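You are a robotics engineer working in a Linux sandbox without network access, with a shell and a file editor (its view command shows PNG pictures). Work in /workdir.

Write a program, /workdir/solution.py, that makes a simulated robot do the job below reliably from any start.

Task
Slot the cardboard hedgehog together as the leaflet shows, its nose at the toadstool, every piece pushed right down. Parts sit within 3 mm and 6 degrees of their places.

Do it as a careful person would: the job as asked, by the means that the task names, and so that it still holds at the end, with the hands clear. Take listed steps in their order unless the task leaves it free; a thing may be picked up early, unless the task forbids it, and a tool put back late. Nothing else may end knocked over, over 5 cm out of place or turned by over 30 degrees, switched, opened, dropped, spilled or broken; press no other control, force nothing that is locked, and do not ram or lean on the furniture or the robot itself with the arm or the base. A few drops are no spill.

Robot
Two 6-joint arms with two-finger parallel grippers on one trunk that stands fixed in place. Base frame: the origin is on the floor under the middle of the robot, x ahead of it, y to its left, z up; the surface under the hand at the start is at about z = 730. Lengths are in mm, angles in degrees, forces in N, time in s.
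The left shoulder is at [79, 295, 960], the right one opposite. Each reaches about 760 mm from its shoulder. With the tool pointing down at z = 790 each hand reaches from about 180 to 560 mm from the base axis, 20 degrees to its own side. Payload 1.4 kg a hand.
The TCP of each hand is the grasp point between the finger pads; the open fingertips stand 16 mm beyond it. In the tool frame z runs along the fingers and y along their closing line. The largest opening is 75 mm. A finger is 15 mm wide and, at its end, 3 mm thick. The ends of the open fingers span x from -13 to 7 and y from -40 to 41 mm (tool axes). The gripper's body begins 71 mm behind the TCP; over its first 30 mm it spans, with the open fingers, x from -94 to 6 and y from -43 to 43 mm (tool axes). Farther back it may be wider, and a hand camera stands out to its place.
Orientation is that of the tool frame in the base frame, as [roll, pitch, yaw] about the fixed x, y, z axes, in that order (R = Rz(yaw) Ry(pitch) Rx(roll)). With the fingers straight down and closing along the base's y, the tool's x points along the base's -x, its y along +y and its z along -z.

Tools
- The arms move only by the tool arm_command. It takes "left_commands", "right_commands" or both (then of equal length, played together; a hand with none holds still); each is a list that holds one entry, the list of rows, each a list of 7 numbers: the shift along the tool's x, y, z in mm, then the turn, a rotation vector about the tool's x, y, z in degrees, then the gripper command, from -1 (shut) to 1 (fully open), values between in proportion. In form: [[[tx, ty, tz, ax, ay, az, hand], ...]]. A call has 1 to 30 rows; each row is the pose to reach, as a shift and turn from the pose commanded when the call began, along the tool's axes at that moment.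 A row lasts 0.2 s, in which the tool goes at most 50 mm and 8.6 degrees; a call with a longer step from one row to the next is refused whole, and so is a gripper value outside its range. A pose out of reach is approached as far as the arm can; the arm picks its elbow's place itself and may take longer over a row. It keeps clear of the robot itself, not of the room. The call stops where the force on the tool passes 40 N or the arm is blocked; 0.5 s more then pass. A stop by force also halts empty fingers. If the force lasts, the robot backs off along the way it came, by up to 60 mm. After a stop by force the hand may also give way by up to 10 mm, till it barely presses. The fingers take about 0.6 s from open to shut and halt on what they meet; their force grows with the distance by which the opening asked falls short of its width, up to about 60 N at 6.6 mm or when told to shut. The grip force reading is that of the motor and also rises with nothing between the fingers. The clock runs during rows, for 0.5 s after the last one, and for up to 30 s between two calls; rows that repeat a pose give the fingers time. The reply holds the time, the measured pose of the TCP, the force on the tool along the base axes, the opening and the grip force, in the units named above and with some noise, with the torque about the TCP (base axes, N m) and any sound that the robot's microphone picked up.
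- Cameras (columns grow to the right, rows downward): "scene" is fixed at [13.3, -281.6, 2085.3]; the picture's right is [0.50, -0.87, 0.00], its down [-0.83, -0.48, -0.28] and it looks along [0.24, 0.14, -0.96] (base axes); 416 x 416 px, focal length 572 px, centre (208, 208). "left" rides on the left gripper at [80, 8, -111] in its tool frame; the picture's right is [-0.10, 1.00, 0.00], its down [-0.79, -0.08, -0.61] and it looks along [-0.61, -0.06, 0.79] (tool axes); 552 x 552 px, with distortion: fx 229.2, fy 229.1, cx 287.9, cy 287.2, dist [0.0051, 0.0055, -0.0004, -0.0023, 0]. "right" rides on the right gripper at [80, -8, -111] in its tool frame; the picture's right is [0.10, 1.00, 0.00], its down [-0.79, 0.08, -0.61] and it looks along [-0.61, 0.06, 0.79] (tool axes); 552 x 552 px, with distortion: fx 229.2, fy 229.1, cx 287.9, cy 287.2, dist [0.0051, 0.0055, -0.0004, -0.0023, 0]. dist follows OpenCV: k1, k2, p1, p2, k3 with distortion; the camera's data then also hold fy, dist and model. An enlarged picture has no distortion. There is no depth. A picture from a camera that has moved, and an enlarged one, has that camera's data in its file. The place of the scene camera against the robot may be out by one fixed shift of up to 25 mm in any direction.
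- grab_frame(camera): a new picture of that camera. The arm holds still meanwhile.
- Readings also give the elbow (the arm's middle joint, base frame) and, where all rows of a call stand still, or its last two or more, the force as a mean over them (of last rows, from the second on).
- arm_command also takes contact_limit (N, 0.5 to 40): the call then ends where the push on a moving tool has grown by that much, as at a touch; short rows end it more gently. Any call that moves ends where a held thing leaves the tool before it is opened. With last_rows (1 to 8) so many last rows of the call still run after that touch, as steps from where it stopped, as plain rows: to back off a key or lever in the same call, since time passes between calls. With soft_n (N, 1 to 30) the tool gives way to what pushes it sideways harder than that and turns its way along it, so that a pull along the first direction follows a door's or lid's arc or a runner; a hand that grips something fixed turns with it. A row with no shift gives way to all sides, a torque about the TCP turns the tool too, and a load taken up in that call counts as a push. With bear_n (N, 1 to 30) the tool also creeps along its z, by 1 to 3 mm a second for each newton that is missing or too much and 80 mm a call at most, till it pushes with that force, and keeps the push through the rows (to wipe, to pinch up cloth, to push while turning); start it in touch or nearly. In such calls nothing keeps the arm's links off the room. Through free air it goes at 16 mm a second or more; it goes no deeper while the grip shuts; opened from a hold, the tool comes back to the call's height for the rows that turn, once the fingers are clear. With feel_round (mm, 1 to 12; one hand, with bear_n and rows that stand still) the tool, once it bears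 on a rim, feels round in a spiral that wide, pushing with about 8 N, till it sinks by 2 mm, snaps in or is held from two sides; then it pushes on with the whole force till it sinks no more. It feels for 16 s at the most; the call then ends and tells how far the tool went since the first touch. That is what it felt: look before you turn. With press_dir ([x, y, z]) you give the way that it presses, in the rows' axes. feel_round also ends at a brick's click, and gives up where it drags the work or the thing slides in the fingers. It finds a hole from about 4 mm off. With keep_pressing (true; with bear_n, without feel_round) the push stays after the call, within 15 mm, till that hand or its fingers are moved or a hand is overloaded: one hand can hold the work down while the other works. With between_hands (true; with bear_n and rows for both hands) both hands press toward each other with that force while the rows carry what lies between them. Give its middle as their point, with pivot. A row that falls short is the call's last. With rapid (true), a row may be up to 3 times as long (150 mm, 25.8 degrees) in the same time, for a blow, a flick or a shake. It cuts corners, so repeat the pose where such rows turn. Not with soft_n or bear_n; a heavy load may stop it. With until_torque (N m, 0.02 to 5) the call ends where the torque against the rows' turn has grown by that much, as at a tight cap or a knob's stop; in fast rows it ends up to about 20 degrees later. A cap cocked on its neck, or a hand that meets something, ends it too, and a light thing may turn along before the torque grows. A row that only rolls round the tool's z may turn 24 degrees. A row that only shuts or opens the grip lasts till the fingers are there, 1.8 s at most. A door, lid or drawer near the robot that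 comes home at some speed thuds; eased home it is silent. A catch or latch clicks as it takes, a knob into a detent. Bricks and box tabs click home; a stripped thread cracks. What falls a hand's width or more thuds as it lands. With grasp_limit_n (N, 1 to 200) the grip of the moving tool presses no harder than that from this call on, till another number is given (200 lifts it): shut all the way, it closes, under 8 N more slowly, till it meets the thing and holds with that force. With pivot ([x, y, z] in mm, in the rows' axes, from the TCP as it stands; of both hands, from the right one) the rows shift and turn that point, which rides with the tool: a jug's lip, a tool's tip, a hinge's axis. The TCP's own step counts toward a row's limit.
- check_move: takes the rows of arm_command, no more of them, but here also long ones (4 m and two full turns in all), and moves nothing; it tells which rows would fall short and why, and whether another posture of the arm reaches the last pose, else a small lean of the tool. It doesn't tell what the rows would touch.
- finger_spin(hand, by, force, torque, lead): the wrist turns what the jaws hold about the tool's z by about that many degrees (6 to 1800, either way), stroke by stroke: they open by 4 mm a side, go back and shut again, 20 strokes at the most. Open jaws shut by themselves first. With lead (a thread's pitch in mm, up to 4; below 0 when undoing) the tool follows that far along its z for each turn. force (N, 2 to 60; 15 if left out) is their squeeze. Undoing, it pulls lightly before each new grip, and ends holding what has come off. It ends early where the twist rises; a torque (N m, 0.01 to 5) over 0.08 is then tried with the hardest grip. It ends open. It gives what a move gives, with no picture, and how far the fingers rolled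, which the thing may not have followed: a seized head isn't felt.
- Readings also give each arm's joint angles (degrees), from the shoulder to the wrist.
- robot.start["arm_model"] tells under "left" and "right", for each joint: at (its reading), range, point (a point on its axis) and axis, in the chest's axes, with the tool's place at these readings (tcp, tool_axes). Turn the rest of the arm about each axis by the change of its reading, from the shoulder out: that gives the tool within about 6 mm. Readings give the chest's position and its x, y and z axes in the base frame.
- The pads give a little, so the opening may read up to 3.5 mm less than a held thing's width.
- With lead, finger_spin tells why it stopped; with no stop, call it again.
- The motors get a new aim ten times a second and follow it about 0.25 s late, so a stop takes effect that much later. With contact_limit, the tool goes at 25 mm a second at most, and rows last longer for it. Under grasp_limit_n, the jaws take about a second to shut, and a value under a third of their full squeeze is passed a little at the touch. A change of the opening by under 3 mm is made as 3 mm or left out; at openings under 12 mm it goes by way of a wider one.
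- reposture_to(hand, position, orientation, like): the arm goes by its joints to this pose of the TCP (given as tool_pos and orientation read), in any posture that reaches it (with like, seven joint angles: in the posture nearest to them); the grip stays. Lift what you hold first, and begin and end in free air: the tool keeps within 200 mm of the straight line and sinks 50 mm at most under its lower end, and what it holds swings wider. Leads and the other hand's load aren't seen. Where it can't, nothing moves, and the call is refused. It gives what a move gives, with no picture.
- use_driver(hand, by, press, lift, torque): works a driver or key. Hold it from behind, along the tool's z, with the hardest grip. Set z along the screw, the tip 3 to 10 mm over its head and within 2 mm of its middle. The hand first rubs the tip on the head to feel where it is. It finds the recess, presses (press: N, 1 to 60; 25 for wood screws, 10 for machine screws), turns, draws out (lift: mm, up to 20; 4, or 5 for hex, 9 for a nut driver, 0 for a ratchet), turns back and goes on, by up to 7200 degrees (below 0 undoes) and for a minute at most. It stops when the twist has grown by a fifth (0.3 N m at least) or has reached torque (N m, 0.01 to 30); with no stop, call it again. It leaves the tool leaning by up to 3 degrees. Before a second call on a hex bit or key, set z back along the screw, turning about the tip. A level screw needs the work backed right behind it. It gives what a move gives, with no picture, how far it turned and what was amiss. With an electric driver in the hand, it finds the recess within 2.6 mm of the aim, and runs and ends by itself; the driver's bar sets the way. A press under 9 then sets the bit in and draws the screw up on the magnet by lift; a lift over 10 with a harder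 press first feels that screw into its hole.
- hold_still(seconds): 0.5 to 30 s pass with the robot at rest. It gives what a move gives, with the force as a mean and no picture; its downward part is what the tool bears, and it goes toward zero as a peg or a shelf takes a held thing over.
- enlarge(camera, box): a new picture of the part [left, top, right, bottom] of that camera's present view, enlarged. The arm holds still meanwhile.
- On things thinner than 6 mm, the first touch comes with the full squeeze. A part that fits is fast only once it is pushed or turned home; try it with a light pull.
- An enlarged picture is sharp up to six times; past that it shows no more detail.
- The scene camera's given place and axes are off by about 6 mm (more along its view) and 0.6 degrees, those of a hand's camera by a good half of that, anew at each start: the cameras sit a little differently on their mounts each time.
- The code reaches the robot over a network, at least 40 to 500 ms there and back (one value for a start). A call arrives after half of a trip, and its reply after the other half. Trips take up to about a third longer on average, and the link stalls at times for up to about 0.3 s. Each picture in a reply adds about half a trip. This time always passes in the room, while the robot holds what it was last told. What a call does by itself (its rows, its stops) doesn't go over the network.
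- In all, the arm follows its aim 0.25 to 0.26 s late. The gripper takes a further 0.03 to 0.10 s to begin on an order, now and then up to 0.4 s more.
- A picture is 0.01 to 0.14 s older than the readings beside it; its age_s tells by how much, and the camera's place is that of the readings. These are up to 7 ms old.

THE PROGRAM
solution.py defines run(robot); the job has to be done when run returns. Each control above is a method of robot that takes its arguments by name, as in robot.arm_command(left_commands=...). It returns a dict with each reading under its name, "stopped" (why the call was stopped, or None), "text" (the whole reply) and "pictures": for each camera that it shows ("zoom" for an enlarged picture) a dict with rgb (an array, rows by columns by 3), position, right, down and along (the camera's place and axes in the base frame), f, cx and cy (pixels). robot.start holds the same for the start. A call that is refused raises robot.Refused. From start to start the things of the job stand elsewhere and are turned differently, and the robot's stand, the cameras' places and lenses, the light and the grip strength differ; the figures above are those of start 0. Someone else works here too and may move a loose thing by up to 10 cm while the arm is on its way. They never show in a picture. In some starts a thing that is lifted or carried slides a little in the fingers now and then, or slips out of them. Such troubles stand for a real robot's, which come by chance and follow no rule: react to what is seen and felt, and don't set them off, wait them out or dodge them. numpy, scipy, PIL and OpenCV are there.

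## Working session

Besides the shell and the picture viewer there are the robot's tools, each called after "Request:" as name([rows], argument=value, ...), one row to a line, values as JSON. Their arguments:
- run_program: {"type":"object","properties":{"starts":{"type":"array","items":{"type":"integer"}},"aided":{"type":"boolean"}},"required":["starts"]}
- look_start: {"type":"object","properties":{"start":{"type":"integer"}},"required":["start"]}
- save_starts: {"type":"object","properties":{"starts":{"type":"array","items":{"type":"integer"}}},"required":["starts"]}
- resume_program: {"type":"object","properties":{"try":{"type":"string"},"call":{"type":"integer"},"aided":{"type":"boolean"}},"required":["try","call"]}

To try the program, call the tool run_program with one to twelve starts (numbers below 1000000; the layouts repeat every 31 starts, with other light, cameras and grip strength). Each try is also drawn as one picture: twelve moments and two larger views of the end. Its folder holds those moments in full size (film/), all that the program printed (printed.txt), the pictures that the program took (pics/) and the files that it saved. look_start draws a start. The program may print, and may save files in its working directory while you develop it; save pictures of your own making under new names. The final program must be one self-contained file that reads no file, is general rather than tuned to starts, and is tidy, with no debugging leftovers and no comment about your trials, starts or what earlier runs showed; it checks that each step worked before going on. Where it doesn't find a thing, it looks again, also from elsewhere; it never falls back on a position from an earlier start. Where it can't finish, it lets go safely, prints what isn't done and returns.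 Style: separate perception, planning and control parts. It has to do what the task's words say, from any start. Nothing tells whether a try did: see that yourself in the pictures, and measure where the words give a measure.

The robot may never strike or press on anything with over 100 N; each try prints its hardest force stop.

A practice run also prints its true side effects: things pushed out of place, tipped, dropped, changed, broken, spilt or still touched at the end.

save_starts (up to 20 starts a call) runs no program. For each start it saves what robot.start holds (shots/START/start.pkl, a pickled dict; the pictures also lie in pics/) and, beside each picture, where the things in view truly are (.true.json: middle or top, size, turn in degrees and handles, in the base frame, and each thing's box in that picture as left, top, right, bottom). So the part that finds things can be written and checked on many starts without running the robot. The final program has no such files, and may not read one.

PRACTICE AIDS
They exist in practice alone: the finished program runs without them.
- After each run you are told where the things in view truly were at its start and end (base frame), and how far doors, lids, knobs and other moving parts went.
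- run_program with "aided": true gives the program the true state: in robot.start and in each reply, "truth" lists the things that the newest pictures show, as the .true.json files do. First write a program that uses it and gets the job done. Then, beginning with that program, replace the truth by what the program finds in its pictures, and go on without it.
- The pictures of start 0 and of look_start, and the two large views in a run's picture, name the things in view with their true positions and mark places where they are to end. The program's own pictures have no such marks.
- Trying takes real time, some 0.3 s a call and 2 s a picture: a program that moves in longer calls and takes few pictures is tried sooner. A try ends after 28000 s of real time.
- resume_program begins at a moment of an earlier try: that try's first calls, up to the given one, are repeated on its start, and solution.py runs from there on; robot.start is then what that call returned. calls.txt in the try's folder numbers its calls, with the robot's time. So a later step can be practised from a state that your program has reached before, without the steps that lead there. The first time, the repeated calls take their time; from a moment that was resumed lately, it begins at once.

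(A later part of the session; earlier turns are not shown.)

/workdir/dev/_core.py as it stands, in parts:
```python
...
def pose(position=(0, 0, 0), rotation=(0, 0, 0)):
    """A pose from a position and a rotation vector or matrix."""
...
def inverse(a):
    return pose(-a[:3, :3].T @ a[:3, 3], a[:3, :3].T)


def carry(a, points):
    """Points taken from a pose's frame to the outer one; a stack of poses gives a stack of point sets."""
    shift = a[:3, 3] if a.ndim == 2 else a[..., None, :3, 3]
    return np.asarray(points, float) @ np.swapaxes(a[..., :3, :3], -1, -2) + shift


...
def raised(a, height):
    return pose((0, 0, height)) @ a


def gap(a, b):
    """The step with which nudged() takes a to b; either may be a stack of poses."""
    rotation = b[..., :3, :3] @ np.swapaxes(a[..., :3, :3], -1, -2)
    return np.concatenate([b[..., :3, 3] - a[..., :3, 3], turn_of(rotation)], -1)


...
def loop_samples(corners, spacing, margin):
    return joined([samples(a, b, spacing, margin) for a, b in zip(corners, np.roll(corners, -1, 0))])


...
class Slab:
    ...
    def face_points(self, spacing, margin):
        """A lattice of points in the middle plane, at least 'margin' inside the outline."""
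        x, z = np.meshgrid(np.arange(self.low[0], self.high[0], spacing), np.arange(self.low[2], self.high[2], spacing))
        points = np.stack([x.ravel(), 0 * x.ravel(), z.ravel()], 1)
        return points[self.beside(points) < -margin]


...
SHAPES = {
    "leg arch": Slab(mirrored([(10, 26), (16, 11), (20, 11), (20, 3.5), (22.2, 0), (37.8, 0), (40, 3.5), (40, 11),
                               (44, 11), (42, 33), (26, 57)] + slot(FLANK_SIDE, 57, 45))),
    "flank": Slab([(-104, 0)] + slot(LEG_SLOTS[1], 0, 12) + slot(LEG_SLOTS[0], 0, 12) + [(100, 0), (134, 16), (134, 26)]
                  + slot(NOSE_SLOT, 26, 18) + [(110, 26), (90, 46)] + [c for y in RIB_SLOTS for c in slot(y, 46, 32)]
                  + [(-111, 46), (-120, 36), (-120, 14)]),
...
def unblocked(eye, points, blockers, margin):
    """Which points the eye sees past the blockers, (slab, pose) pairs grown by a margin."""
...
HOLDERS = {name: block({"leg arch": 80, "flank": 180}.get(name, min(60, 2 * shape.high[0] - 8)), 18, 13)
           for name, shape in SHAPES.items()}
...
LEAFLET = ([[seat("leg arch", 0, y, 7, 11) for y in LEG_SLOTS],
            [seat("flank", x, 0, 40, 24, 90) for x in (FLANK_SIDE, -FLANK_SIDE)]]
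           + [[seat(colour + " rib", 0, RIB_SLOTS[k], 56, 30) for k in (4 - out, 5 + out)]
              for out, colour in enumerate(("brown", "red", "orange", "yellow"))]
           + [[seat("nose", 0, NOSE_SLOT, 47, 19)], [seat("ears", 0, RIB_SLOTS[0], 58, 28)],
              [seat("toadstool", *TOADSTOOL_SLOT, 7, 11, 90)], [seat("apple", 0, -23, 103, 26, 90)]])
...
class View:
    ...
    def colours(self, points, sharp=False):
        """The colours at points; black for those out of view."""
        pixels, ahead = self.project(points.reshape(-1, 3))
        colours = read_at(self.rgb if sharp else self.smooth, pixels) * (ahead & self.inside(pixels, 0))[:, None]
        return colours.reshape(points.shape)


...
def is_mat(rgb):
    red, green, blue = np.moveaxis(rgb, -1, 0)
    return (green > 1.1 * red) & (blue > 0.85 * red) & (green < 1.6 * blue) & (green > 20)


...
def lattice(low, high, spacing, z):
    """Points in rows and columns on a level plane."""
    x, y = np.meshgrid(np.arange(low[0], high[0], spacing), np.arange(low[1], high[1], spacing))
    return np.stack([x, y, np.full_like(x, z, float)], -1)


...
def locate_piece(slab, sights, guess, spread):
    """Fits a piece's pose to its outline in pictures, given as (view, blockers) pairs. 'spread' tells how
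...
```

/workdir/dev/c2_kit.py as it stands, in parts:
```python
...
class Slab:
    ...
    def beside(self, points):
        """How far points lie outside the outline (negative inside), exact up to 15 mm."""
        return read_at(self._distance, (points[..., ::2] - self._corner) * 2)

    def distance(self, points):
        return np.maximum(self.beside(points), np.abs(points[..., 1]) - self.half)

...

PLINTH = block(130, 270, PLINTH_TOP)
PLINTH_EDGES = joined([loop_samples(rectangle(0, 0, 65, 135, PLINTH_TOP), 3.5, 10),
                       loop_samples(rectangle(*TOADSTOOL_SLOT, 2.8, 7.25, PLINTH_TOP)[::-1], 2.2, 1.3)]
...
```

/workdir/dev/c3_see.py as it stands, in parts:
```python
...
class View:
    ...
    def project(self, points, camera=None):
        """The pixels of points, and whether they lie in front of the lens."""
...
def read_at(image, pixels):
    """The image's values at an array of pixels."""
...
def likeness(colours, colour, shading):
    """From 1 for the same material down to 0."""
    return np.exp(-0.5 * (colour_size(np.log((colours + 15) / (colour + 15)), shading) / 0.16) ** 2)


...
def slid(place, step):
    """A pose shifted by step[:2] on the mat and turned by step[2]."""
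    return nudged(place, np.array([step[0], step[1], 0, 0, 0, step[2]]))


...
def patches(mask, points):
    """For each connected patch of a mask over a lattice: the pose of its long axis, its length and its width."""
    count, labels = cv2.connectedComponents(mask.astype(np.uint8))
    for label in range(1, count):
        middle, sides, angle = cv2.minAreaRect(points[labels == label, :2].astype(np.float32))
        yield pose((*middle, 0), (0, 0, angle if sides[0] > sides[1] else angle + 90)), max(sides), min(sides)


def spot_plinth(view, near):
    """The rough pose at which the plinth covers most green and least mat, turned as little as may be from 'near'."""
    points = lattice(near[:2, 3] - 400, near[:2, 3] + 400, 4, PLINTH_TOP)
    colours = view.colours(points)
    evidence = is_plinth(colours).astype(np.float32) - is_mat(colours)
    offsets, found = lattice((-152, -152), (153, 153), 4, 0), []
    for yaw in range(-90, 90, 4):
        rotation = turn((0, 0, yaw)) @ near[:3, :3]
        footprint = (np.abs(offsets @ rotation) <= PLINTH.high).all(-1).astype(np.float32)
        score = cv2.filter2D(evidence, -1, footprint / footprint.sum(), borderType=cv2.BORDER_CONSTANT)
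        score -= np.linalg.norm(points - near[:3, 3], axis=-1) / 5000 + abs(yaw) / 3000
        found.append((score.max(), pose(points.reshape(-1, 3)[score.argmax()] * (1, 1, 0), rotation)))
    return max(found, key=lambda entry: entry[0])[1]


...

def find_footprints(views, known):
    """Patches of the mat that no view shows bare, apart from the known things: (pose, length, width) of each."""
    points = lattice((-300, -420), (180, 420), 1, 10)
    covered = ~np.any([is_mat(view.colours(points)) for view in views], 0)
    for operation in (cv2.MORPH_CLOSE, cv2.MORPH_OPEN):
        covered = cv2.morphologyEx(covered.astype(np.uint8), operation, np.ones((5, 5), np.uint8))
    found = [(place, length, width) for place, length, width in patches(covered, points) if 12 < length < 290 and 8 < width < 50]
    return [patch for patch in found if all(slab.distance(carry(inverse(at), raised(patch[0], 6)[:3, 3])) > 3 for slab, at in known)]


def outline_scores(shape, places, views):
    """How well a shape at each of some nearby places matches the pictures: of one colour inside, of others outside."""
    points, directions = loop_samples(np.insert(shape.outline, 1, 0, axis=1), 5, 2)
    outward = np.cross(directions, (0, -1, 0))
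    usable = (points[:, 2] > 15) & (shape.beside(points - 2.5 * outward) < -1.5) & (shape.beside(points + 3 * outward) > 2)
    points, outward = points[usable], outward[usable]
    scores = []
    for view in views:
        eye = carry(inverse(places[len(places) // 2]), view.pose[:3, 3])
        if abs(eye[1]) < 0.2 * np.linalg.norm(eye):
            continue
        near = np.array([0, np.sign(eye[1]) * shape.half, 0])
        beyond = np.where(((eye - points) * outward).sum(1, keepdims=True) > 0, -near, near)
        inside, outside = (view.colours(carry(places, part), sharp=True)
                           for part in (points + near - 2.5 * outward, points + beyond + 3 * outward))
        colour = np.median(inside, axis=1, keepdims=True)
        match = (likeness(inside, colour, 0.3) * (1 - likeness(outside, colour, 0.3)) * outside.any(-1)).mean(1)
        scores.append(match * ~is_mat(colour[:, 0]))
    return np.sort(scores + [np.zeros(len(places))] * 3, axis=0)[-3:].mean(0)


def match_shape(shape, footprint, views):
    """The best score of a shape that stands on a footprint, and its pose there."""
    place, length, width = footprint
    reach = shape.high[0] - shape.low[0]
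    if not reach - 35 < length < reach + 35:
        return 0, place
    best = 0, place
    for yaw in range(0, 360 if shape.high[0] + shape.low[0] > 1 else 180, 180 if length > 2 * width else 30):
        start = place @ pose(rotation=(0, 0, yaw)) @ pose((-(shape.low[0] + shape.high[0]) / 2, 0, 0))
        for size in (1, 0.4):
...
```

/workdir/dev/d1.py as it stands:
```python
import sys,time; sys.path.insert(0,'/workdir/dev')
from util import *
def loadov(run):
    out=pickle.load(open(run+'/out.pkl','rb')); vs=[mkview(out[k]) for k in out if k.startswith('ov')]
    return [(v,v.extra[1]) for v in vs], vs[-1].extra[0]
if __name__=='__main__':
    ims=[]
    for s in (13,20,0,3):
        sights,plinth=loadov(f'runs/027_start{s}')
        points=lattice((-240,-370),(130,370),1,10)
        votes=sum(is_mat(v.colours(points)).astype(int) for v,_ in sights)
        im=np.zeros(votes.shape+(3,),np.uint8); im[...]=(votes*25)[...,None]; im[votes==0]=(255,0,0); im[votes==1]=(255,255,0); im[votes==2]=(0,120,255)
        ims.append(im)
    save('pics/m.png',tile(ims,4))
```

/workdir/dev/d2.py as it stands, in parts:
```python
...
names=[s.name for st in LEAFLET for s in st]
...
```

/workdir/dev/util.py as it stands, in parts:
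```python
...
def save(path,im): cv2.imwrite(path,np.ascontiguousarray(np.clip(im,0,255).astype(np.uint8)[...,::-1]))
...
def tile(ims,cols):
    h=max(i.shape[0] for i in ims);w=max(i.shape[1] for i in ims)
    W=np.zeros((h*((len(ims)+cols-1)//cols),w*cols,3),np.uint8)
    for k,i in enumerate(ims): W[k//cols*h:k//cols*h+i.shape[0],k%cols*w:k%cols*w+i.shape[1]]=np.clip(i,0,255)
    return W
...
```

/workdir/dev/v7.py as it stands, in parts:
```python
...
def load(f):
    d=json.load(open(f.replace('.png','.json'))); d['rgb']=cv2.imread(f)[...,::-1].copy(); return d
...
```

View /workdir/pics/m.png

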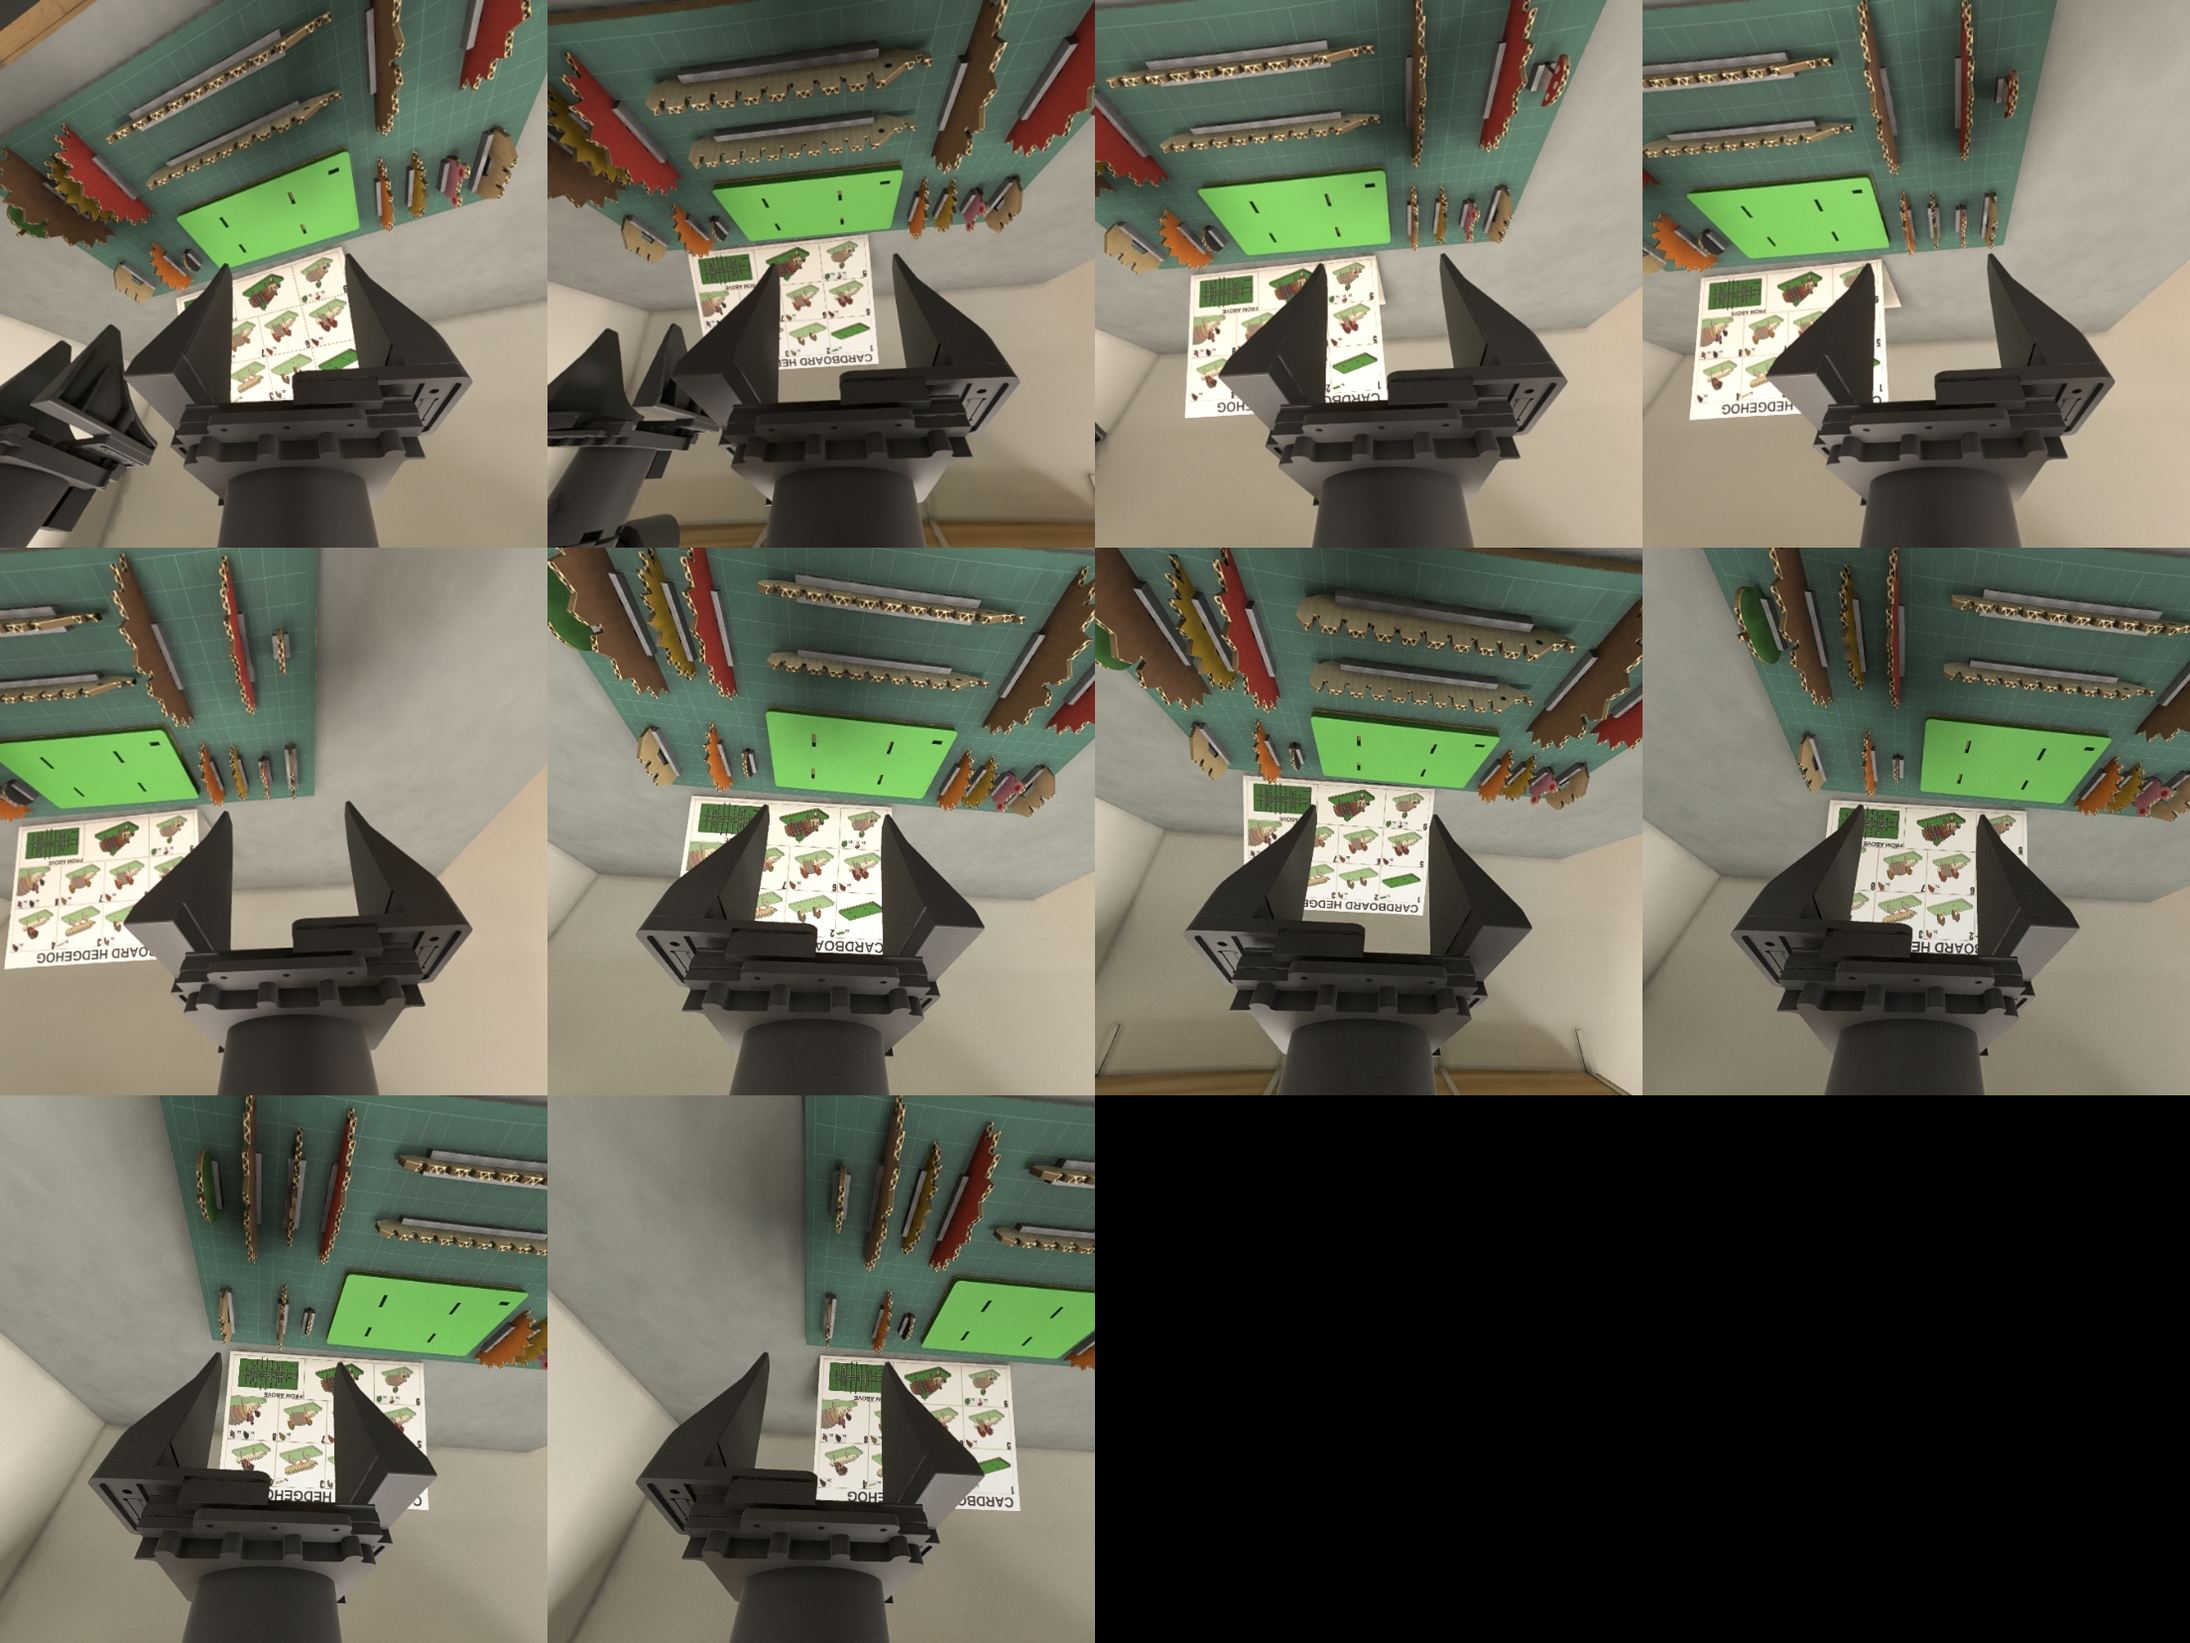

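```bash
cd /workdir; cat > dev/d3.py <<'E'
from d1 import *
HOME=[('leg arch',25,310,0),('leg arch',25,-310,0),('flank',-125,0,90),('flank',-180,0,90),('ears',25,265,0),('yellow rib',25,220,0),('orange rib',25,175,0),('nose',25,-175,0),('orange rib',25,-220,0),
('toadstool',-140,310,0),('red rib',-140,265,0),('brown rib',-140,175,0),('red rib',-140,-175,0),('yellow rib',-140,-220,0),('brown rib',-140,-265,0),('apple',-140,-310,0)]
res={}
for run in sys.argv[1:]:
    sights,plinth=loadov(run)
    things=[(SHAPES[n],plinth@pose((x,y,0),(0,0,a))) for n,x,y,a in HOME]
    for v,bl in sights:
        g=v.colours(lattice((-200,-330),(80,330),7,0)); m=np.median(g[is_mat(g)],0); res.setdefault('mat',[]).append(m)
        for (n,*_),(sh,T) in zip(HOME,things):
            eye=carry(inverse(T),v.pose[:3,3])
            if abs(eye[1])<0.25*np.linalg.norm(eye): continue
            p=sh.face_points(3,2.5); p=p[p[:,2]>15]+(0,np.sign(eye[1])*2.5,0); p=carry(T,p)
            p=p[unblocked(v.pose[:3,3],p,[t for t in things if t[1] is not T]+bl,1)]
            c=v.colours(p,True); c=c[c.any(1)]
            if len(c)>8: res.setdefault(n,[]).append(np.median(c,0))
for n,c in res.items():
    c=np.array(c); l=np.log(c+15); ch=l-l.mean(1,keepdims=True)
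    print(f'{n:11s}',len(c),np.median(c,0).round(),'level sd',l.mean(1).std().round(2),'chroma',np.median(ch,0).round(2),'sd',ch.std(0).round(2))
E
python3 dev/d3.py runs/027_start*
```

```text
mat         60 [69. 92. 82.] level sd 0.1 chroma [-0.11  0.11  0.01] sd [0.03 0.01 0.03]
leg arch    79 [119. 102.  73.] level sd 0.18 chroma [ 0.19  0.05 -0.24] sd [0.03 0.01 0.03]
ears        42 [102.  65.  68.] level sd 0.09 chroma [ 0.25 -0.14 -0.12] sd [0.04 0.01 0.03]
yellow rib  70 [93. 75. 23.] level sd 0.17 chroma [ 0.42  0.21 -0.63] sd [0.04 0.02 0.04]
nose        48 [40. 40. 37.] level sd 0.23 chroma [ 0.02  0.02 -0.04] sd [0.05 0.01 0.05]
orange rib  86 [123.  71.  29.] level sd 0.16 chroma [ 0.55  0.05 -0.61] sd [0.04 0.02 0.04]
red rib     71 [96. 36. 29.] level sd 0.17 chroma [ 0.58 -0.22 -0.37] sd [0.03 0.01 0.03]
brown rib   67 [66. 50. 35.] level sd 0.14 chroma [ 0.25  0.01 -0.26] sd [0.03 0.01 0.03]
apple       22 [41. 66. 34.] level sd 0.1 chroma [-0.09  0.29 -0.21] sd [0.03 0.01 0.03]
flank       55 [92. 84. 62.] level sd 0.22 chroma [ 0.11  0.05 -0.17] sd [0.03 0.01 0.03]
toadstool   13 [93. 57. 50.] level sd 0.06 chroma [ 0.26 -0.09 -0.18] sd [0.06 0.03 0.04]
```

```bash
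cd /workdir; python3 - <<'E'
import re
s=open('dev/c3_see.py').read()
i=s.index('def find_footprints')
s=s[:i]+'''def find_footprints(views, known):
    """Patches of the mat that no view shows bare, apart from the known things: (pose, length, width) of each."""
    points = lattice((-300, -420), (180, 420), 1, 10)
    bare = np.zeros(points.shape[:2], bool)
    for view in views:
        pixels, ahead = view.project(points)
        mask = cv2.erode(is_mat(view.smooth).astype(np.float32), np.ones((3, 3)))
        bare |= (read_at(mask, pixels) > 0.5) & ahead & view.inside(pixels, 0)
    bare = cv2.morphologyEx(bare.astype(np.uint8), cv2.MORPH_OPEN, np.ones((3, 3)))
    _, labels, sizes, _ = cv2.connectedComponentsWithStats(bare)
    mat = np.zeros_like(bare)
    cv2.fillConvexPoly(mat, cv2.convexHull(cv2.findNonZero((bare * (sizes[labels, 4] > 3000)).astype(np.uint8))), 1)
    covered = cv2.morphologyEx(cv2.erode(mat, np.ones((9, 9))) & ~bare, cv2.MORPH_OPEN, np.ones((7, 7)))
    found = [(place, length, width) for place, length, width in patches(covered, points) if 12 < length < 290 and 8 < width < 50]
    find_footprints.last = covered, bare
    return [patch for patch in found if all(slab.distance(carry(inverse(at), raised(patch[0], 6)[:3, 3])) > 3 for slab, at in known)]


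def outline_scores(name, places, views):
    """How well a piece at each of some nearby places matches the pictures: of its colour inside, of others outside."""
    shape = SHAPES[name]
    points, directions = loop_samples(np.insert(shape.outline, 1, 0, axis=1), 4, 1.5)
    outward = np.cross(directions, (0, -1, 0))
    usable = (points[:, 2] > 15) & (shape.beside(points - 2.5 * outward) < -1.5) & (shape.beside(points + 3 * outward) > 2)
    points, outward = points[usable], outward[usable]
    scores = []
    for view in views:
        eye = carry(inverse(places[len(places) // 2]), view.pose[:3, 3])
        if abs(eye[1]) < 0.15 * np.linalg.norm(eye):
            continue
        near = np.array([0, np.sign(eye[1]) * shape.half, 0])
        beyond = np.where(((eye - points) * outward).sum(1, keepdims=True) > 0, -near, near)
        inside, outside = (view.colours(carry(places, part), sharp=True)
                           for part in (points + near - 2.5 * outward, points + beyond + 3 * outward))
        colour = np.median(inside, axis=1, keepdims=True)
        match = (likeness(inside, colour, 0.3) * (1 - likeness(outside, colour, 0.3)) * outside.any(-1)).mean(1)
        scores.append(match * likeness(colour[:, 0], np.array(COLOURS[name]), 0.15))
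    return np.sort(scores + [np.zeros(len(places))] * 3, axis=0)[-3:].mean(0)


def match_piece(name, footprint, views):
    """The best score of a piece that stands on a footprint, and its pose there."""
    place, length, width = footprint
    left, right = SHAPES[name].low[0], SHAPES[name].high[0]
    best = 0, place
    if abs(length - (right - left)) > 35:
        return best
    for yaw in range(0, 180 if left == -right else 360, 180 if length > 2 * width else 30):
        start = place @ pose(rotation=(0, 0, yaw)) @ pose((-(left + right) / 2, 0, 0))
        for size in (1, 0.4):
            steps = np.stack(np.meshgrid(*[np.arange(-2, 3)] * 3), -1).reshape(-1, 3) * size * (4, 2, 200 / (right - left))
            places = np.array([start @ slid(np.eye(4), step) for step in steps])
            scores = outline_scores(name, places, views)
            start = places[scores.argmax()]
        best = max(best, (scores.max(), start), key=lambda entry: entry[0])
    return best


def recognise(names, views, known):
    """Finds the named pieces standing on the mat; gives (name, pose) for those that are there."""
    footprints = find_footprints(views, known)
    table = [{name: match_piece(name, footprint, views) for name in set(names)} for footprint in footprints]
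    scores = np.array([[row[name][0] for name in names] for row in table]).reshape(-1, len(names))
    recognise.last = table
    return [(names[k], table[i][names[k]][1]) for i, k in zip(*linear_sum_assignment(-scores)) if scores[i, k] > 0.2]
'''
open('dev/c3_see.py','w').write(s)
s=open('dev/c2_kit.py').read()
s=s.replace('''
PLINTH = block''','''COLOURS = {"leg arch": (119, 102, 73), "flank": (92, 84, 62), "brown rib": (66, 50, 35), "red rib": (96, 36, 29),
           "orange rib": (123, 71, 29), "yellow rib": (93, 75, 23), "nose": (40, 40, 37), "ears": (102, 65, 68),
           "toadstool": (100, 48, 41), "apple": (41, 66, 34)}

PLINTH = block''',1)
open('dev/c2_kit.py','w').write(s)
E
python3 dev/d2.py runs/027_start*; python3 dev/d2.py -v runs/027_start0;  python3 - <<'E'
import sys; sys.path.insert(0,'/workdir/dev')
from d1 import *
ims=[]
for s in (13,20,0,30):
    sights,plinth=loadov(f'runs/027_start{s}')
    find_footprints([v for v,_ in sights],[])
    c,b=find_footprints.last
    ims.append(np.stack([c*255,b*120,0*c],-1))
save('pics/m.png',tile(ims,4))
E
```

```text
   toadstool   False 0.19 nose 0.26 [ -1.6 -49.1   4.2]
7_start0 16 15 15 min score/margin [ 0.19 -0.07] max err [ 2.3 49.1  6.4] 2.5 s
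_start11 16 16 16 min score/margin [ 0.22 -0.16] max err [3.  5.1 8.2] 2.9 s
_start13 17 16 16 min score/margin [ 0.2  -0.19] max err [ 3.4  5.4 10.9] 2.7 s
_start20 16 16 16 min score/margin [ 0.25 -0.19] max err [3.3 5.6 8.2] 2.8 s
7_start3 16 16 16 min score/margin [ 0.24 -0.18] max err [2.  6.3 6.4] 2.9 s
   apple       False 0 nose 0.29 [ 1.  45.2 -0.6]
_start30 20 16 15 min score/margin [ 0.   -0.29] max err [ 3.5 45.2  6.4] 4.1 s
   leg arch    True 0.69 ears 0.14 [ 0.8  0.6 -0. ]
   leg arch    True 0.62 ears 0.14 [0.8 0.4 1.4]
   flank       True 0.64 yellow rib 0 [-0.6 -5.1 -0. ]
   flank       True 0.43 yellow rib 0 [ 0.3 -1.2 -0. ]
   ears        True 0.67 leg arch 0.29 [0.5 0.7 1.3]
   yellow rib  True 0.65 leg arch 0.4 [-1.6 -2.1  4. ]
   orange rib  True 0.67 leg arch 0.27 [-2.  -3.5  4.1]
   nose        True 0.59 ears 0.15 [-1.1  6.1 -6.4]
   orange rib  True 0.75 brown rib 0.24 [-1.2  2.7 -2.8]
   toadstool   False 0.19 nose 0.26 [ -1.6 -49.1   4.2]
   red rib     True 0.42 brown rib 0.31 [-1.6 -4.1  4.2]
   brown rib   True 0.68 red rib 0.04 [ 0.4  0.4 -0. ]
   red rib     True 0.83 brown rib 0.37 [-0.2  0.7 -0.3]
   yellow rib  True 0.72 leg arch 0.34 [-0.8  1.2 -0. ]
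   brown rib   True 0.63 red rib 0.04 [ 0.9 -0.1 -0.5]
   apple       True 0.43 nose 0.33 [-2.3  4.5 -6.4]
7_start0 16 15 15 min score/margin [ 0.19 -0.07] max err [ 2.3 49.1  6.4] 2.4 s
```

View /workdir/pics/m.png

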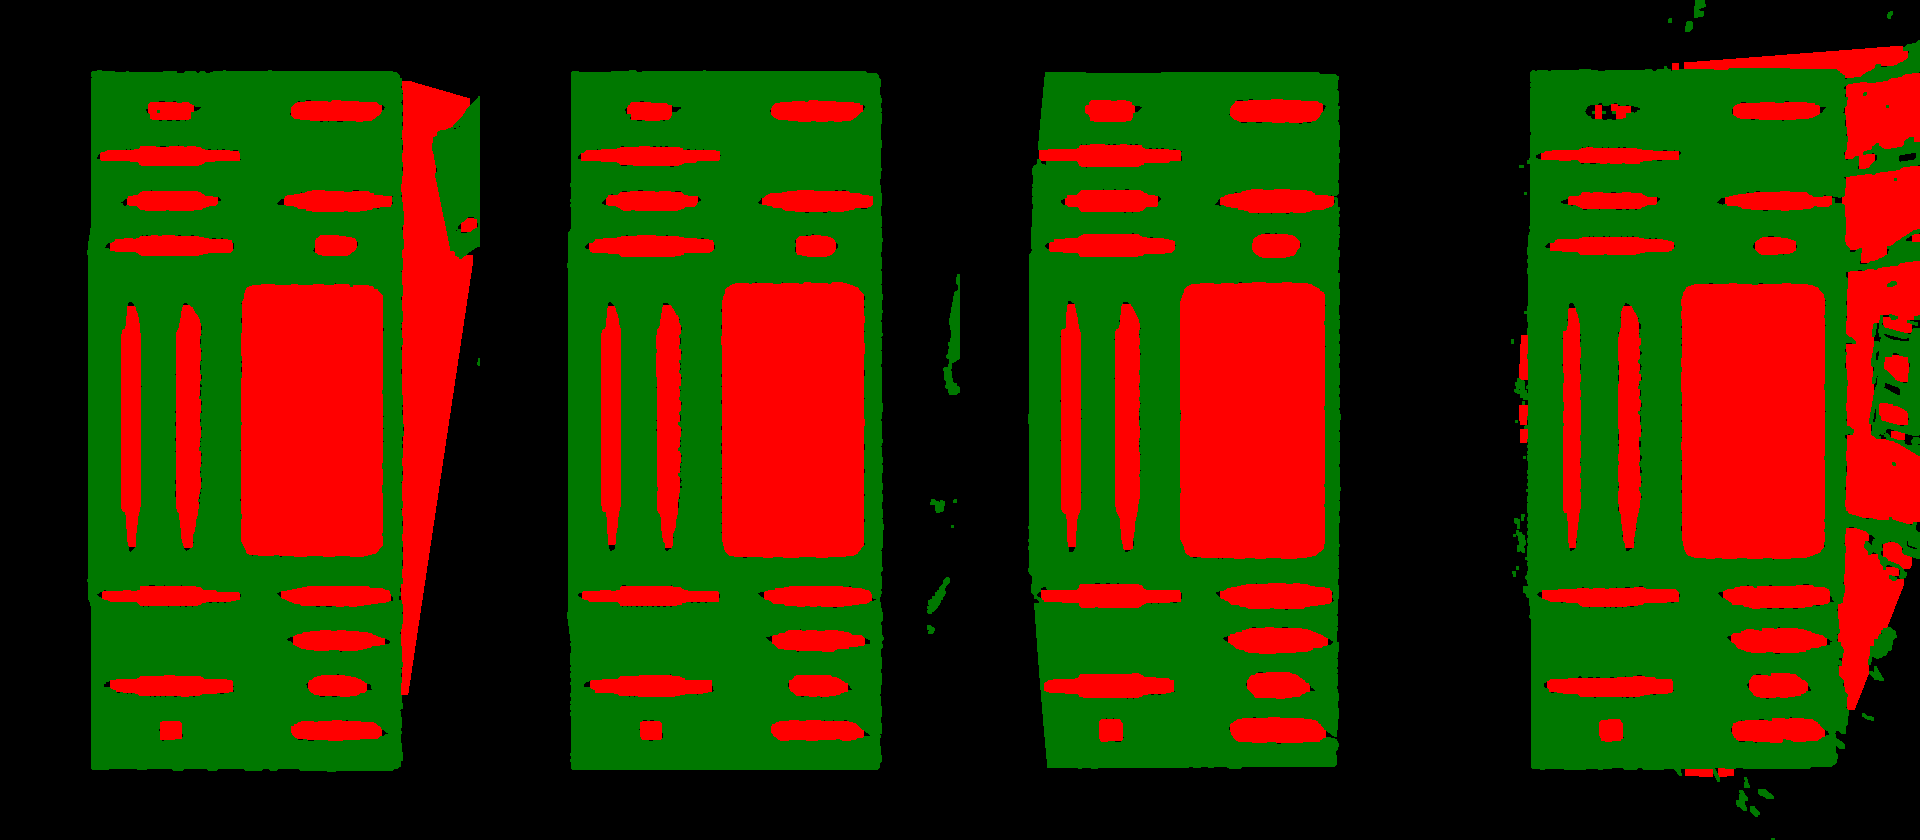

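```bash
cd /workdir; python3 - <<'E'
s=open('dev/c3_see.py').read()
s=s.replace('''        pixels, ahead = view.project(points)
        mask = cv2.erode(is_mat(view.smooth).astype(np.float32), np.ones((3, 3)))
        bare |= (read_at(mask, pixels) > 0.5) & ahead & view.inside(pixels, 0)
''','''        colours = view.colours(points)
        mat_colour = np.median(colours[is_mat(colours)], axis=0)
        bare |= is_mat(colours) & (likeness(colours, mat_colour, 0.08) > 0.9)
''')
s=s.replace("(points[:, 2] > 15) & (shape","(points[:, 2] > 0.55 * shape.high[2]) & (shape")
s=s.replace('''        start = place @ pose(rotation=(0, 0, yaw)) @ pose((-(left + right) / 2, 0, 0))
        for size in (1, 0.4):
            steps = np.stack(np.meshgrid(*[np.arange(-2, 3)] * 3), -1).reshape(-1, 3) * size * (4, 2, 200 / (right - left))
            places = np.array([start @ slid(np.eye(4), step) for step in steps])
            scores = outline_scores(name, places, views)
            start = places[scores.argmax()]
        best = max(best, (scores.max(), start), key=lambda entry: entry[0])
''','''        places = np.array([place @ pose((x, y, 0), (0, 0, yaw)) @ pose((-(left + right) / 2, 0, 0))
                           for x in range(-8, 9, 2) for y in (-2, 0, 2)])
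        scores = outline_scores(name, places, views)
        best = max(best, (scores.max(), places[scores.argmax()]), key=lambda entry: entry[0])
''').replace("180 if length > 2 * width else 30","180 if length > 2 * width else 10").replace("if scores[i, k] > 0.2]","if scores[i, k] > 0.12]")
open('dev/c3_see.py','w').write(s)
E
python3 dev/d2.py runs/027_start*; python3 dev/d2.py -v runs/027_start0;  python3 - <<'E'
import sys; sys.path.insert(0,'/workdir/dev')
from d1 import *
ims=[]
for s in (13,20,0,30):
    sights,plinth=loadov(f'runs/027_start{s}')
    find_footprints([v for v,_ in sights],[])
    c,b=find_footprints.last
    ims.append(np.stack([c*255,b*120,0*c],-1))
save('pics/m.png',tile(ims,4))
E
```

```text
7_start0 16 16 16 min score/margin [0.27 0.  ] max err [2.6 2.4 0. ] 1.1 s
_start11 16 16 16 min score/margin [ 0.28 -0.11] max err [ 2.5  4.5 10. ] 1.4 s
_start13 16 16 16 min score/margin [ 0.39 -0.03] max err [ 2.   4.6 10. ] 1.4 s
_start20 16 16 16 min score/margin [ 0.32 -0.12] max err [ 2.7  5.4 10. ] 1.4 s
7_start3 16 16 16 min score/margin [ 0.38 -0.04] max err [ 3.  3. 10.] 1.4 s
_start30 16 16 16 min score/margin [ 0.34 -0.11] max err [3.1 4.4 0. ] 1.1 s
   leg arch    True 0.68 ears 0.09 [ 1.4  1.4 -0. ]
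   leg arch    True 0.59 ears 0.09 [ 2.3 -1.6 -0. ]
   flank       True 0.66 yellow rib 0 [ 0.9 -1.4 -0. ]
   flank       True 0.42 yellow rib 0 [ 0.4 -0.4 -0. ]
   ears        True 0.67 leg arch 0.31 [-0.1 -0.1 -0. ]
   yellow rib  True 0.71 leg arch 0.5 [-1.6 -2.1 -0. ]
   orange rib  True 0.72 leg arch 0.36 [-1.1 -1.1 -0. ]
   nose        True 0.48 ears 0.12 [-2.2  2.4 -0. ]
   orange rib  True 0.79 leg arch 0.25 [-2.2  2.4 -0. ]
   toadstool   True 0.27 nose 0.27 [-2.1  1.4 -0. ]
   red rib     True 0.49 brown rib 0.17 [-2.6 -1.6 -0. ]
   brown rib   True 0.73 red rib 0.04 [-0.1 -0.1 -0. ]
   red rib     True 0.87 brown rib 0.42 [-1.2  1.4 -0. ]
   yellow rib  True 0.83 leg arch 0.44 [-0.7  1.4 -0. ]
   brown rib   True 0.7 red rib 0.04 [ 1.3 -0.6 -0. ]
   apple       True 0.42 nose 0.06 [ 1.8  1.9 -0. ]
7_start0 16 16 16 min score/margin [0.27 0.  ] max err [2.6 2.4 0. ] 1.1 s
```

View /workdir/pics/m.png

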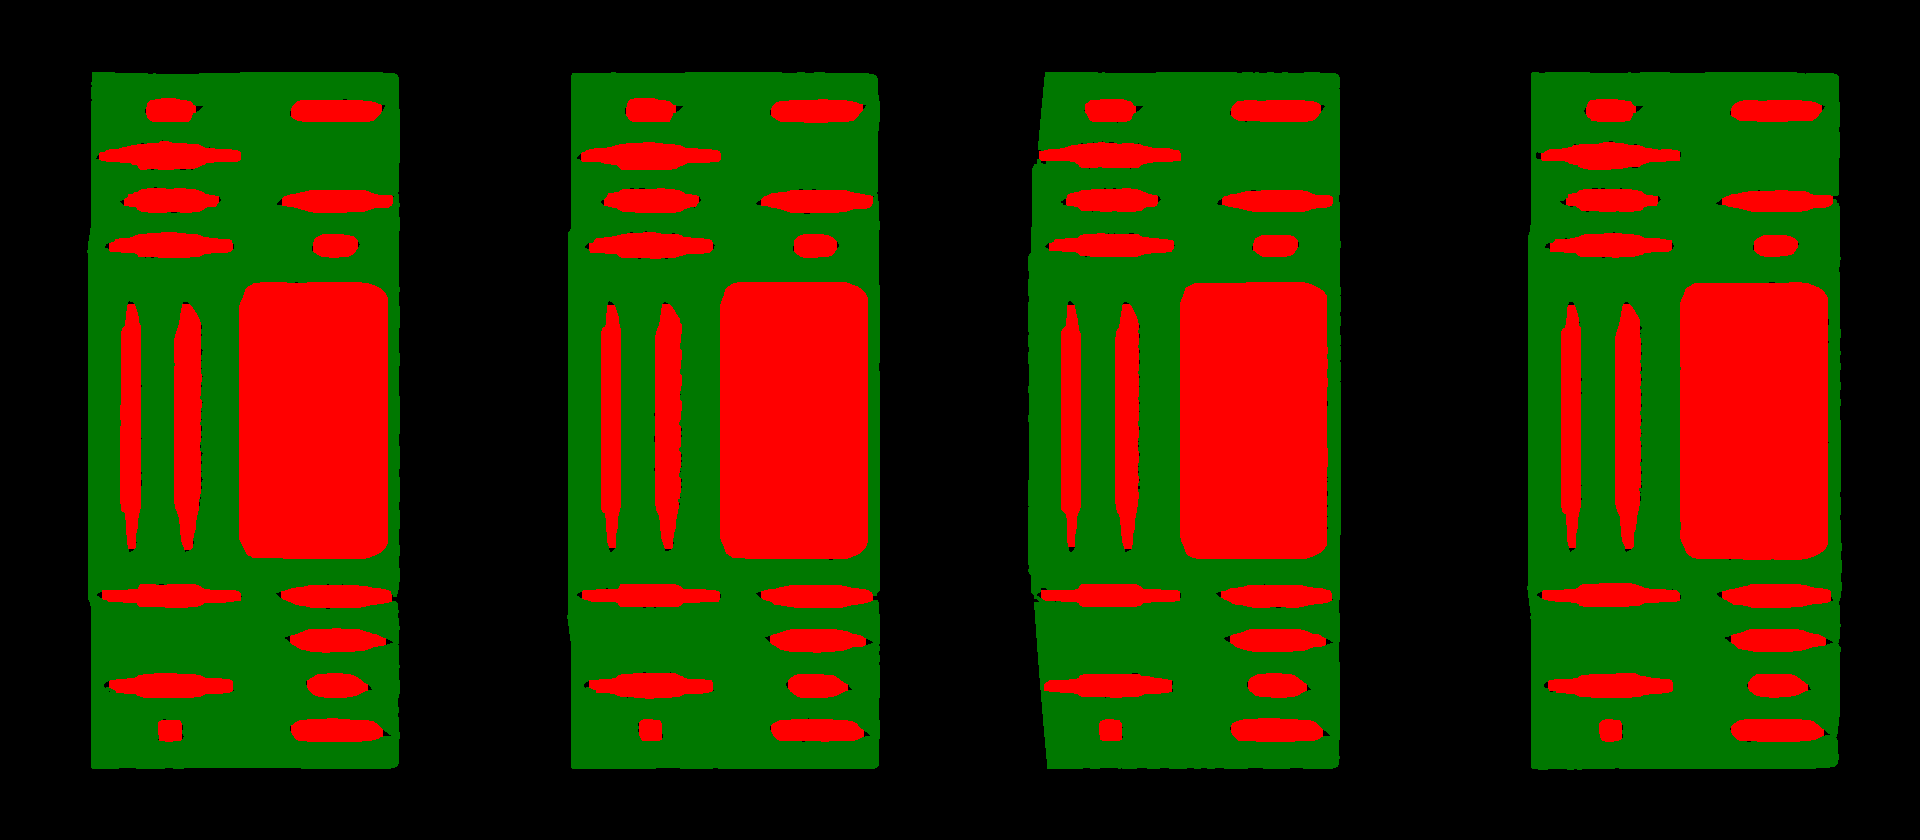

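```bash
cd /workdir; cat > dev/d4.py <<'E'
from d1 import *
from d3h import HOME
names=[s.name for st in LEAFLET for s in st]
V='-v' in sys.argv
for run in [a for a in sys.argv[1:] if a[0]!='-']:
    sights,plinth=loadov(run); t=time.time()
    found=recognise(names,[v for v,_ in sights],[(PLINTH,plinth)])
    rows=[]
    for n,P in found:
        things=[(PLINTH,plinth)]+[(SHAPES[m],Q) for m,Q in found if Q is not P]+[(HOLDERS[m],Q) for m,Q in found]
        Q,err,sh=locate_piece(SHAPES[n],[(v,things+bl) for v,bl in sights],P,[1.5,1.5,0.1,0.1,0.1,4 if SHAPES[n].high[0]<25 else 1.5])
        _,x,y,a=min(HOME,key=lambda h:np.linalg.norm(carry(plinth,(h[1],h[2],0))-P[:3,3]))
        T=plinth@pose((x,y,0),(0,0,a)); gs=[]
        for R in (P,Q):
            g=gap(np.eye(4),inverse(T)@R)[[0,1,5]]; g[2]=(g[2]+90)%180-90 if n!='flank' else g[2]; gs.append(g)
        rows.append(np.abs(np.r_[gs[0],gs[1]]))
        if V: print(f'   {n:11s}',gs[0].round(1),gs[1].round(1),np.round(sh,1))
    print(run[-8:],len(found),np.max(rows,0).round(1),round(time.time()-t,1),'s')
E
head -3 dev/d3.py | tail -2 > dev/d3h.py; python3 dev/d4.py runs/027_start*;  python3 dev/d4.py -v runs/027_start20
```

```text
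7_start0 16 [2.6 2.4 0.  0.8 3.1 5.4] 5.2 s
_start11 16 [ 2.5  4.5 10.   0.5  5.2  1.7] 5.5 s
_start13 16 [ 2.   4.6 10.   1.3  5.4  3.1] 5.4 s
_start20 16 [ 2.7  5.4 10.   0.8  5.7  2.2] 5.4 s
7_start3 16 [ 3.   3.  10.   1.8  3.4  3.2] 5.5 s
_start30 16 [3.1 4.4 0.  1.9 5.1 2.9] 5.1 s
   apple       [ 2.7  1.7 -0. ] [ 0.4  0.7 -0.2] [0.1 0.  0.  0.  0.  0.5 0.4 0.5 0.5 0. ]
   leg arch    [ 1.7 -1.4 -0. ] [0.3 0.6 0.2] [0.6 0.7 0.6 0.6 0.  0.6 0.6 0.5 0.  0. ]
   brown rib   [ 0.8  0.7 -0. ] [ 0.7  0.1 -0.1] [0.5 0.7 0.7 0.  0.  0.4 0.4 0.3 0.  0. ]
   yellow rib  [-0.7  2.2 -0. ] [0.5 0.4 0.2] [0.6 0.5 0.4 0.  0.  0.4 0.4 0.2 0.  0.2]
   orange rib  [-2.2  3.1 -0. ] [ 0.  -0.6  1.7] [0.6 0.5 0.6 0.6 0.6 0.4 0.3 0.  0.  0. ]
   red rib     [-1.2  2.2 -0. ] [ 0.4  0.6 -0.2] [0.7 0.7 0.7 0.4 0.  0.6 0.6 0.  0.  0.6]
   nose        [  0.3   2.6 -10. ] [-0.   1.4 -2.2] [0.8 0.8 0.8 0.7 0.6 0.5 0.  0.  0.  0.6]
   flank       [ 1.2 -2.9 -0. ] [ 0.5 -5.7 -0.1] [0.  0.6 0.  0.  0.  0.  0.6 0.  0.  0. ]
   flank       [ 1.2 -5.4 -0. ] [ 0.5 -5.6 -0.1] [0.7 0.7 0.6 0.5 0.  0.6 0.7 0.6 0.4 0. ]
   brown rib   [ 1.   0.2 -0. ] [0.5 0.5 0.1] [0.6 0.6 0.  0.  0.5 0.5 0.5 0.8 0.  0. ]
   orange rib  [-2.  -0.9 -0. ] [-0.2  0.4 -0.5] [0.  0.3 0.  0.  0.4 0.5 0.4 0.5 0.6 0.7]
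   yellow rib  [-1.  -1.4 -0. ] [-0.4  0.8 -0.5] [0.3 0.2 0.  0.  0.  0.4 0.5 0.6 0.6 0. ]
   red rib     [-1.  -1.3 -0. ] [0.3 0.2 0.1] [0.9 0.7 0.6 0.  0.  0.9 0.8 0.  0.  0. ]
   ears        [ 1.   0.6 -0. ] [-0.1  0.2  0.6] [0.7 0.6 0.3 0.  0.  0.6 0.6 0.8 0.8 0. ]
   toadstool   [ 2.6 -0.3 -0. ] [0.8 0.3 1.1] [0.  0.6 0.4 0.5 0.  0.  0.  0.  0.  0. ]
   leg arch    [ 0.6  0.1 -0. ] [ 0.2 -0.1 -0.1] [0.5 0.6 0.5 0.  0.  0.4 0.6 0.4 0.  0. ]
_start20 16 [ 2.7  5.4 10.   0.8  5.7  2.2] 5.5 s
```

```bash
cd /workdir; python3 - <<'E'
import json,glob
for s in (0,20,13,3):
    f=sorted(glob.glob(f'shots/{s}/pics/*scene*.true.json'))[0]
    d=json.load(open(f))
    if s==0: print(str(d)[:600])
    th=d if isinstance(d,list) else d.get('things',d)
    print(s,[(t['name'],t.get('middle',t.get('top'))) for t in th if 'flank' in t['name'] or 'plinth' in t['name'] or 'meadow' in t['name']])
E
grep -h "measure flank" runs/026_start{2,3,4,12}/log.txt | head -12; python3 dev/d4.py -v runs/027_start0 | grep flank
```

```text
{'time_s': 0.0, 'things': [{'name': 'leg arch', 'centre': [450.0, 210.0, 778.0], 'size': [5.0, 88.0, 57.0], 'yaw': -90.0, 'tilt': 0, 'foot_top_z': [750.0, 807.0], 'box': [108, 108, 129, 140]}, {'name': 'leg arch', 'centre': [450.0, -410.0, 778.0], 'size': [5.0, 88.0, 57.0], 'yaw': -90.0, 'tilt': 0, 'foot_top_z': [750.0, 807.0], 'box': [332, 228, 351, 262]}, {'name': 'hedgehog flank', 'centre': [300.0, -93.0, 773.0], 'size': [254.0, 5.0, 46.0], 'yaw': -90.0, 'tilt': 0, 'foot_top_z': [750.0, 796.0], 'box': [147, 206, 197, 237]}, {'name': 'hedgehog flank', 'centre': [245.0, -93.0, 773.0], 'size':
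0 [('hedgehog flank', None), ('hedgehog flank', None)]
20 [('hedgehog flank', None), ('hedgehog flank', None)]
13 [('hedgehog flank', None), ('hedgehog flank', None)]
3 [('hedgehog flank', None), ('hedgehog flank', None)]
measure flank [ 0.7  0.  -0.1 -0.2 -1.  -0. ] [0.23 0.1  0.19 0.23 0.12 0.03] [0.61]
measure flank [-0.2  0.  -1.3  0.1  0.1 -0.1] [0.03 0.03 0.03 0.04 0.02 0.01] [0.74 0.5 ]
measure flank [-0.1 -0.5  0.1 -0.   0.1 -0.1] [0.03 0.03 0.03 0.04 0.02 0.01] [0.71]
measure flank [ 0.8  0.2  0.1 -0.1 -1.  -0.1] [0.08 0.09 0.15 0.25 0.08 0.02] [0.5]
measure flank [-0.6  0.3  0.6  0.2  0.7  0.1] [0.03 0.03 0.03 0.05 0.02 0.02] [0.57 0.52]
measure flank [-0.2  0.4  0.9  0.   0.5  0.1] [0.03 0.03 0.04 0.04 0.02 0.02] [0.59]
measure flank [ 0.   1.3 -0.   0.5 -0.  -0.1] [0.16 0.03 0.13 0.1  0.09 0.02] [0.43]
measure flank [-0.4 -1.3  0.5 -0.5  0.6 -0.1] [0.03 0.03 0.03 0.04 0.02 0.01] [0.77 0.53]
measure flank [ 0.1  0.2  0.6  0.1 -0.   0. ] [0.03 0.03 0.03 0.04 0.02 0.01] [0.74]
measure flank [ 1.1  0.2  0.3  0.  -1.1 -0.2] [0.04 0.13 0.12 0.34 0.07 0.02] [0.58]
measure flank [-0.4 -0.1  0.1 -0.   0.3  0.2] [0.02 0.02 0.03 0.03 0.02 0.01] [0.71 0.58]
measure flank [-0.2 -0.8  0.1 -0.2  0.3 -0.1] [0.05 0.03 0.05 0.04 0.03 0.01] [0.6]
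   flank       [ 0.4 -0.4 -0. ] [-0.  -0.2 -0. ] [0.  0.5 0.  0.  0.  0.  0.5 0.  0.  0. ]
   flank       [ 0.9 -1.4 -0. ] [-0.1 -0.3 -0. ] [0.5 0.4 0.4 0.  0.  0.6 0.4 0.5 0.  0. ]
```

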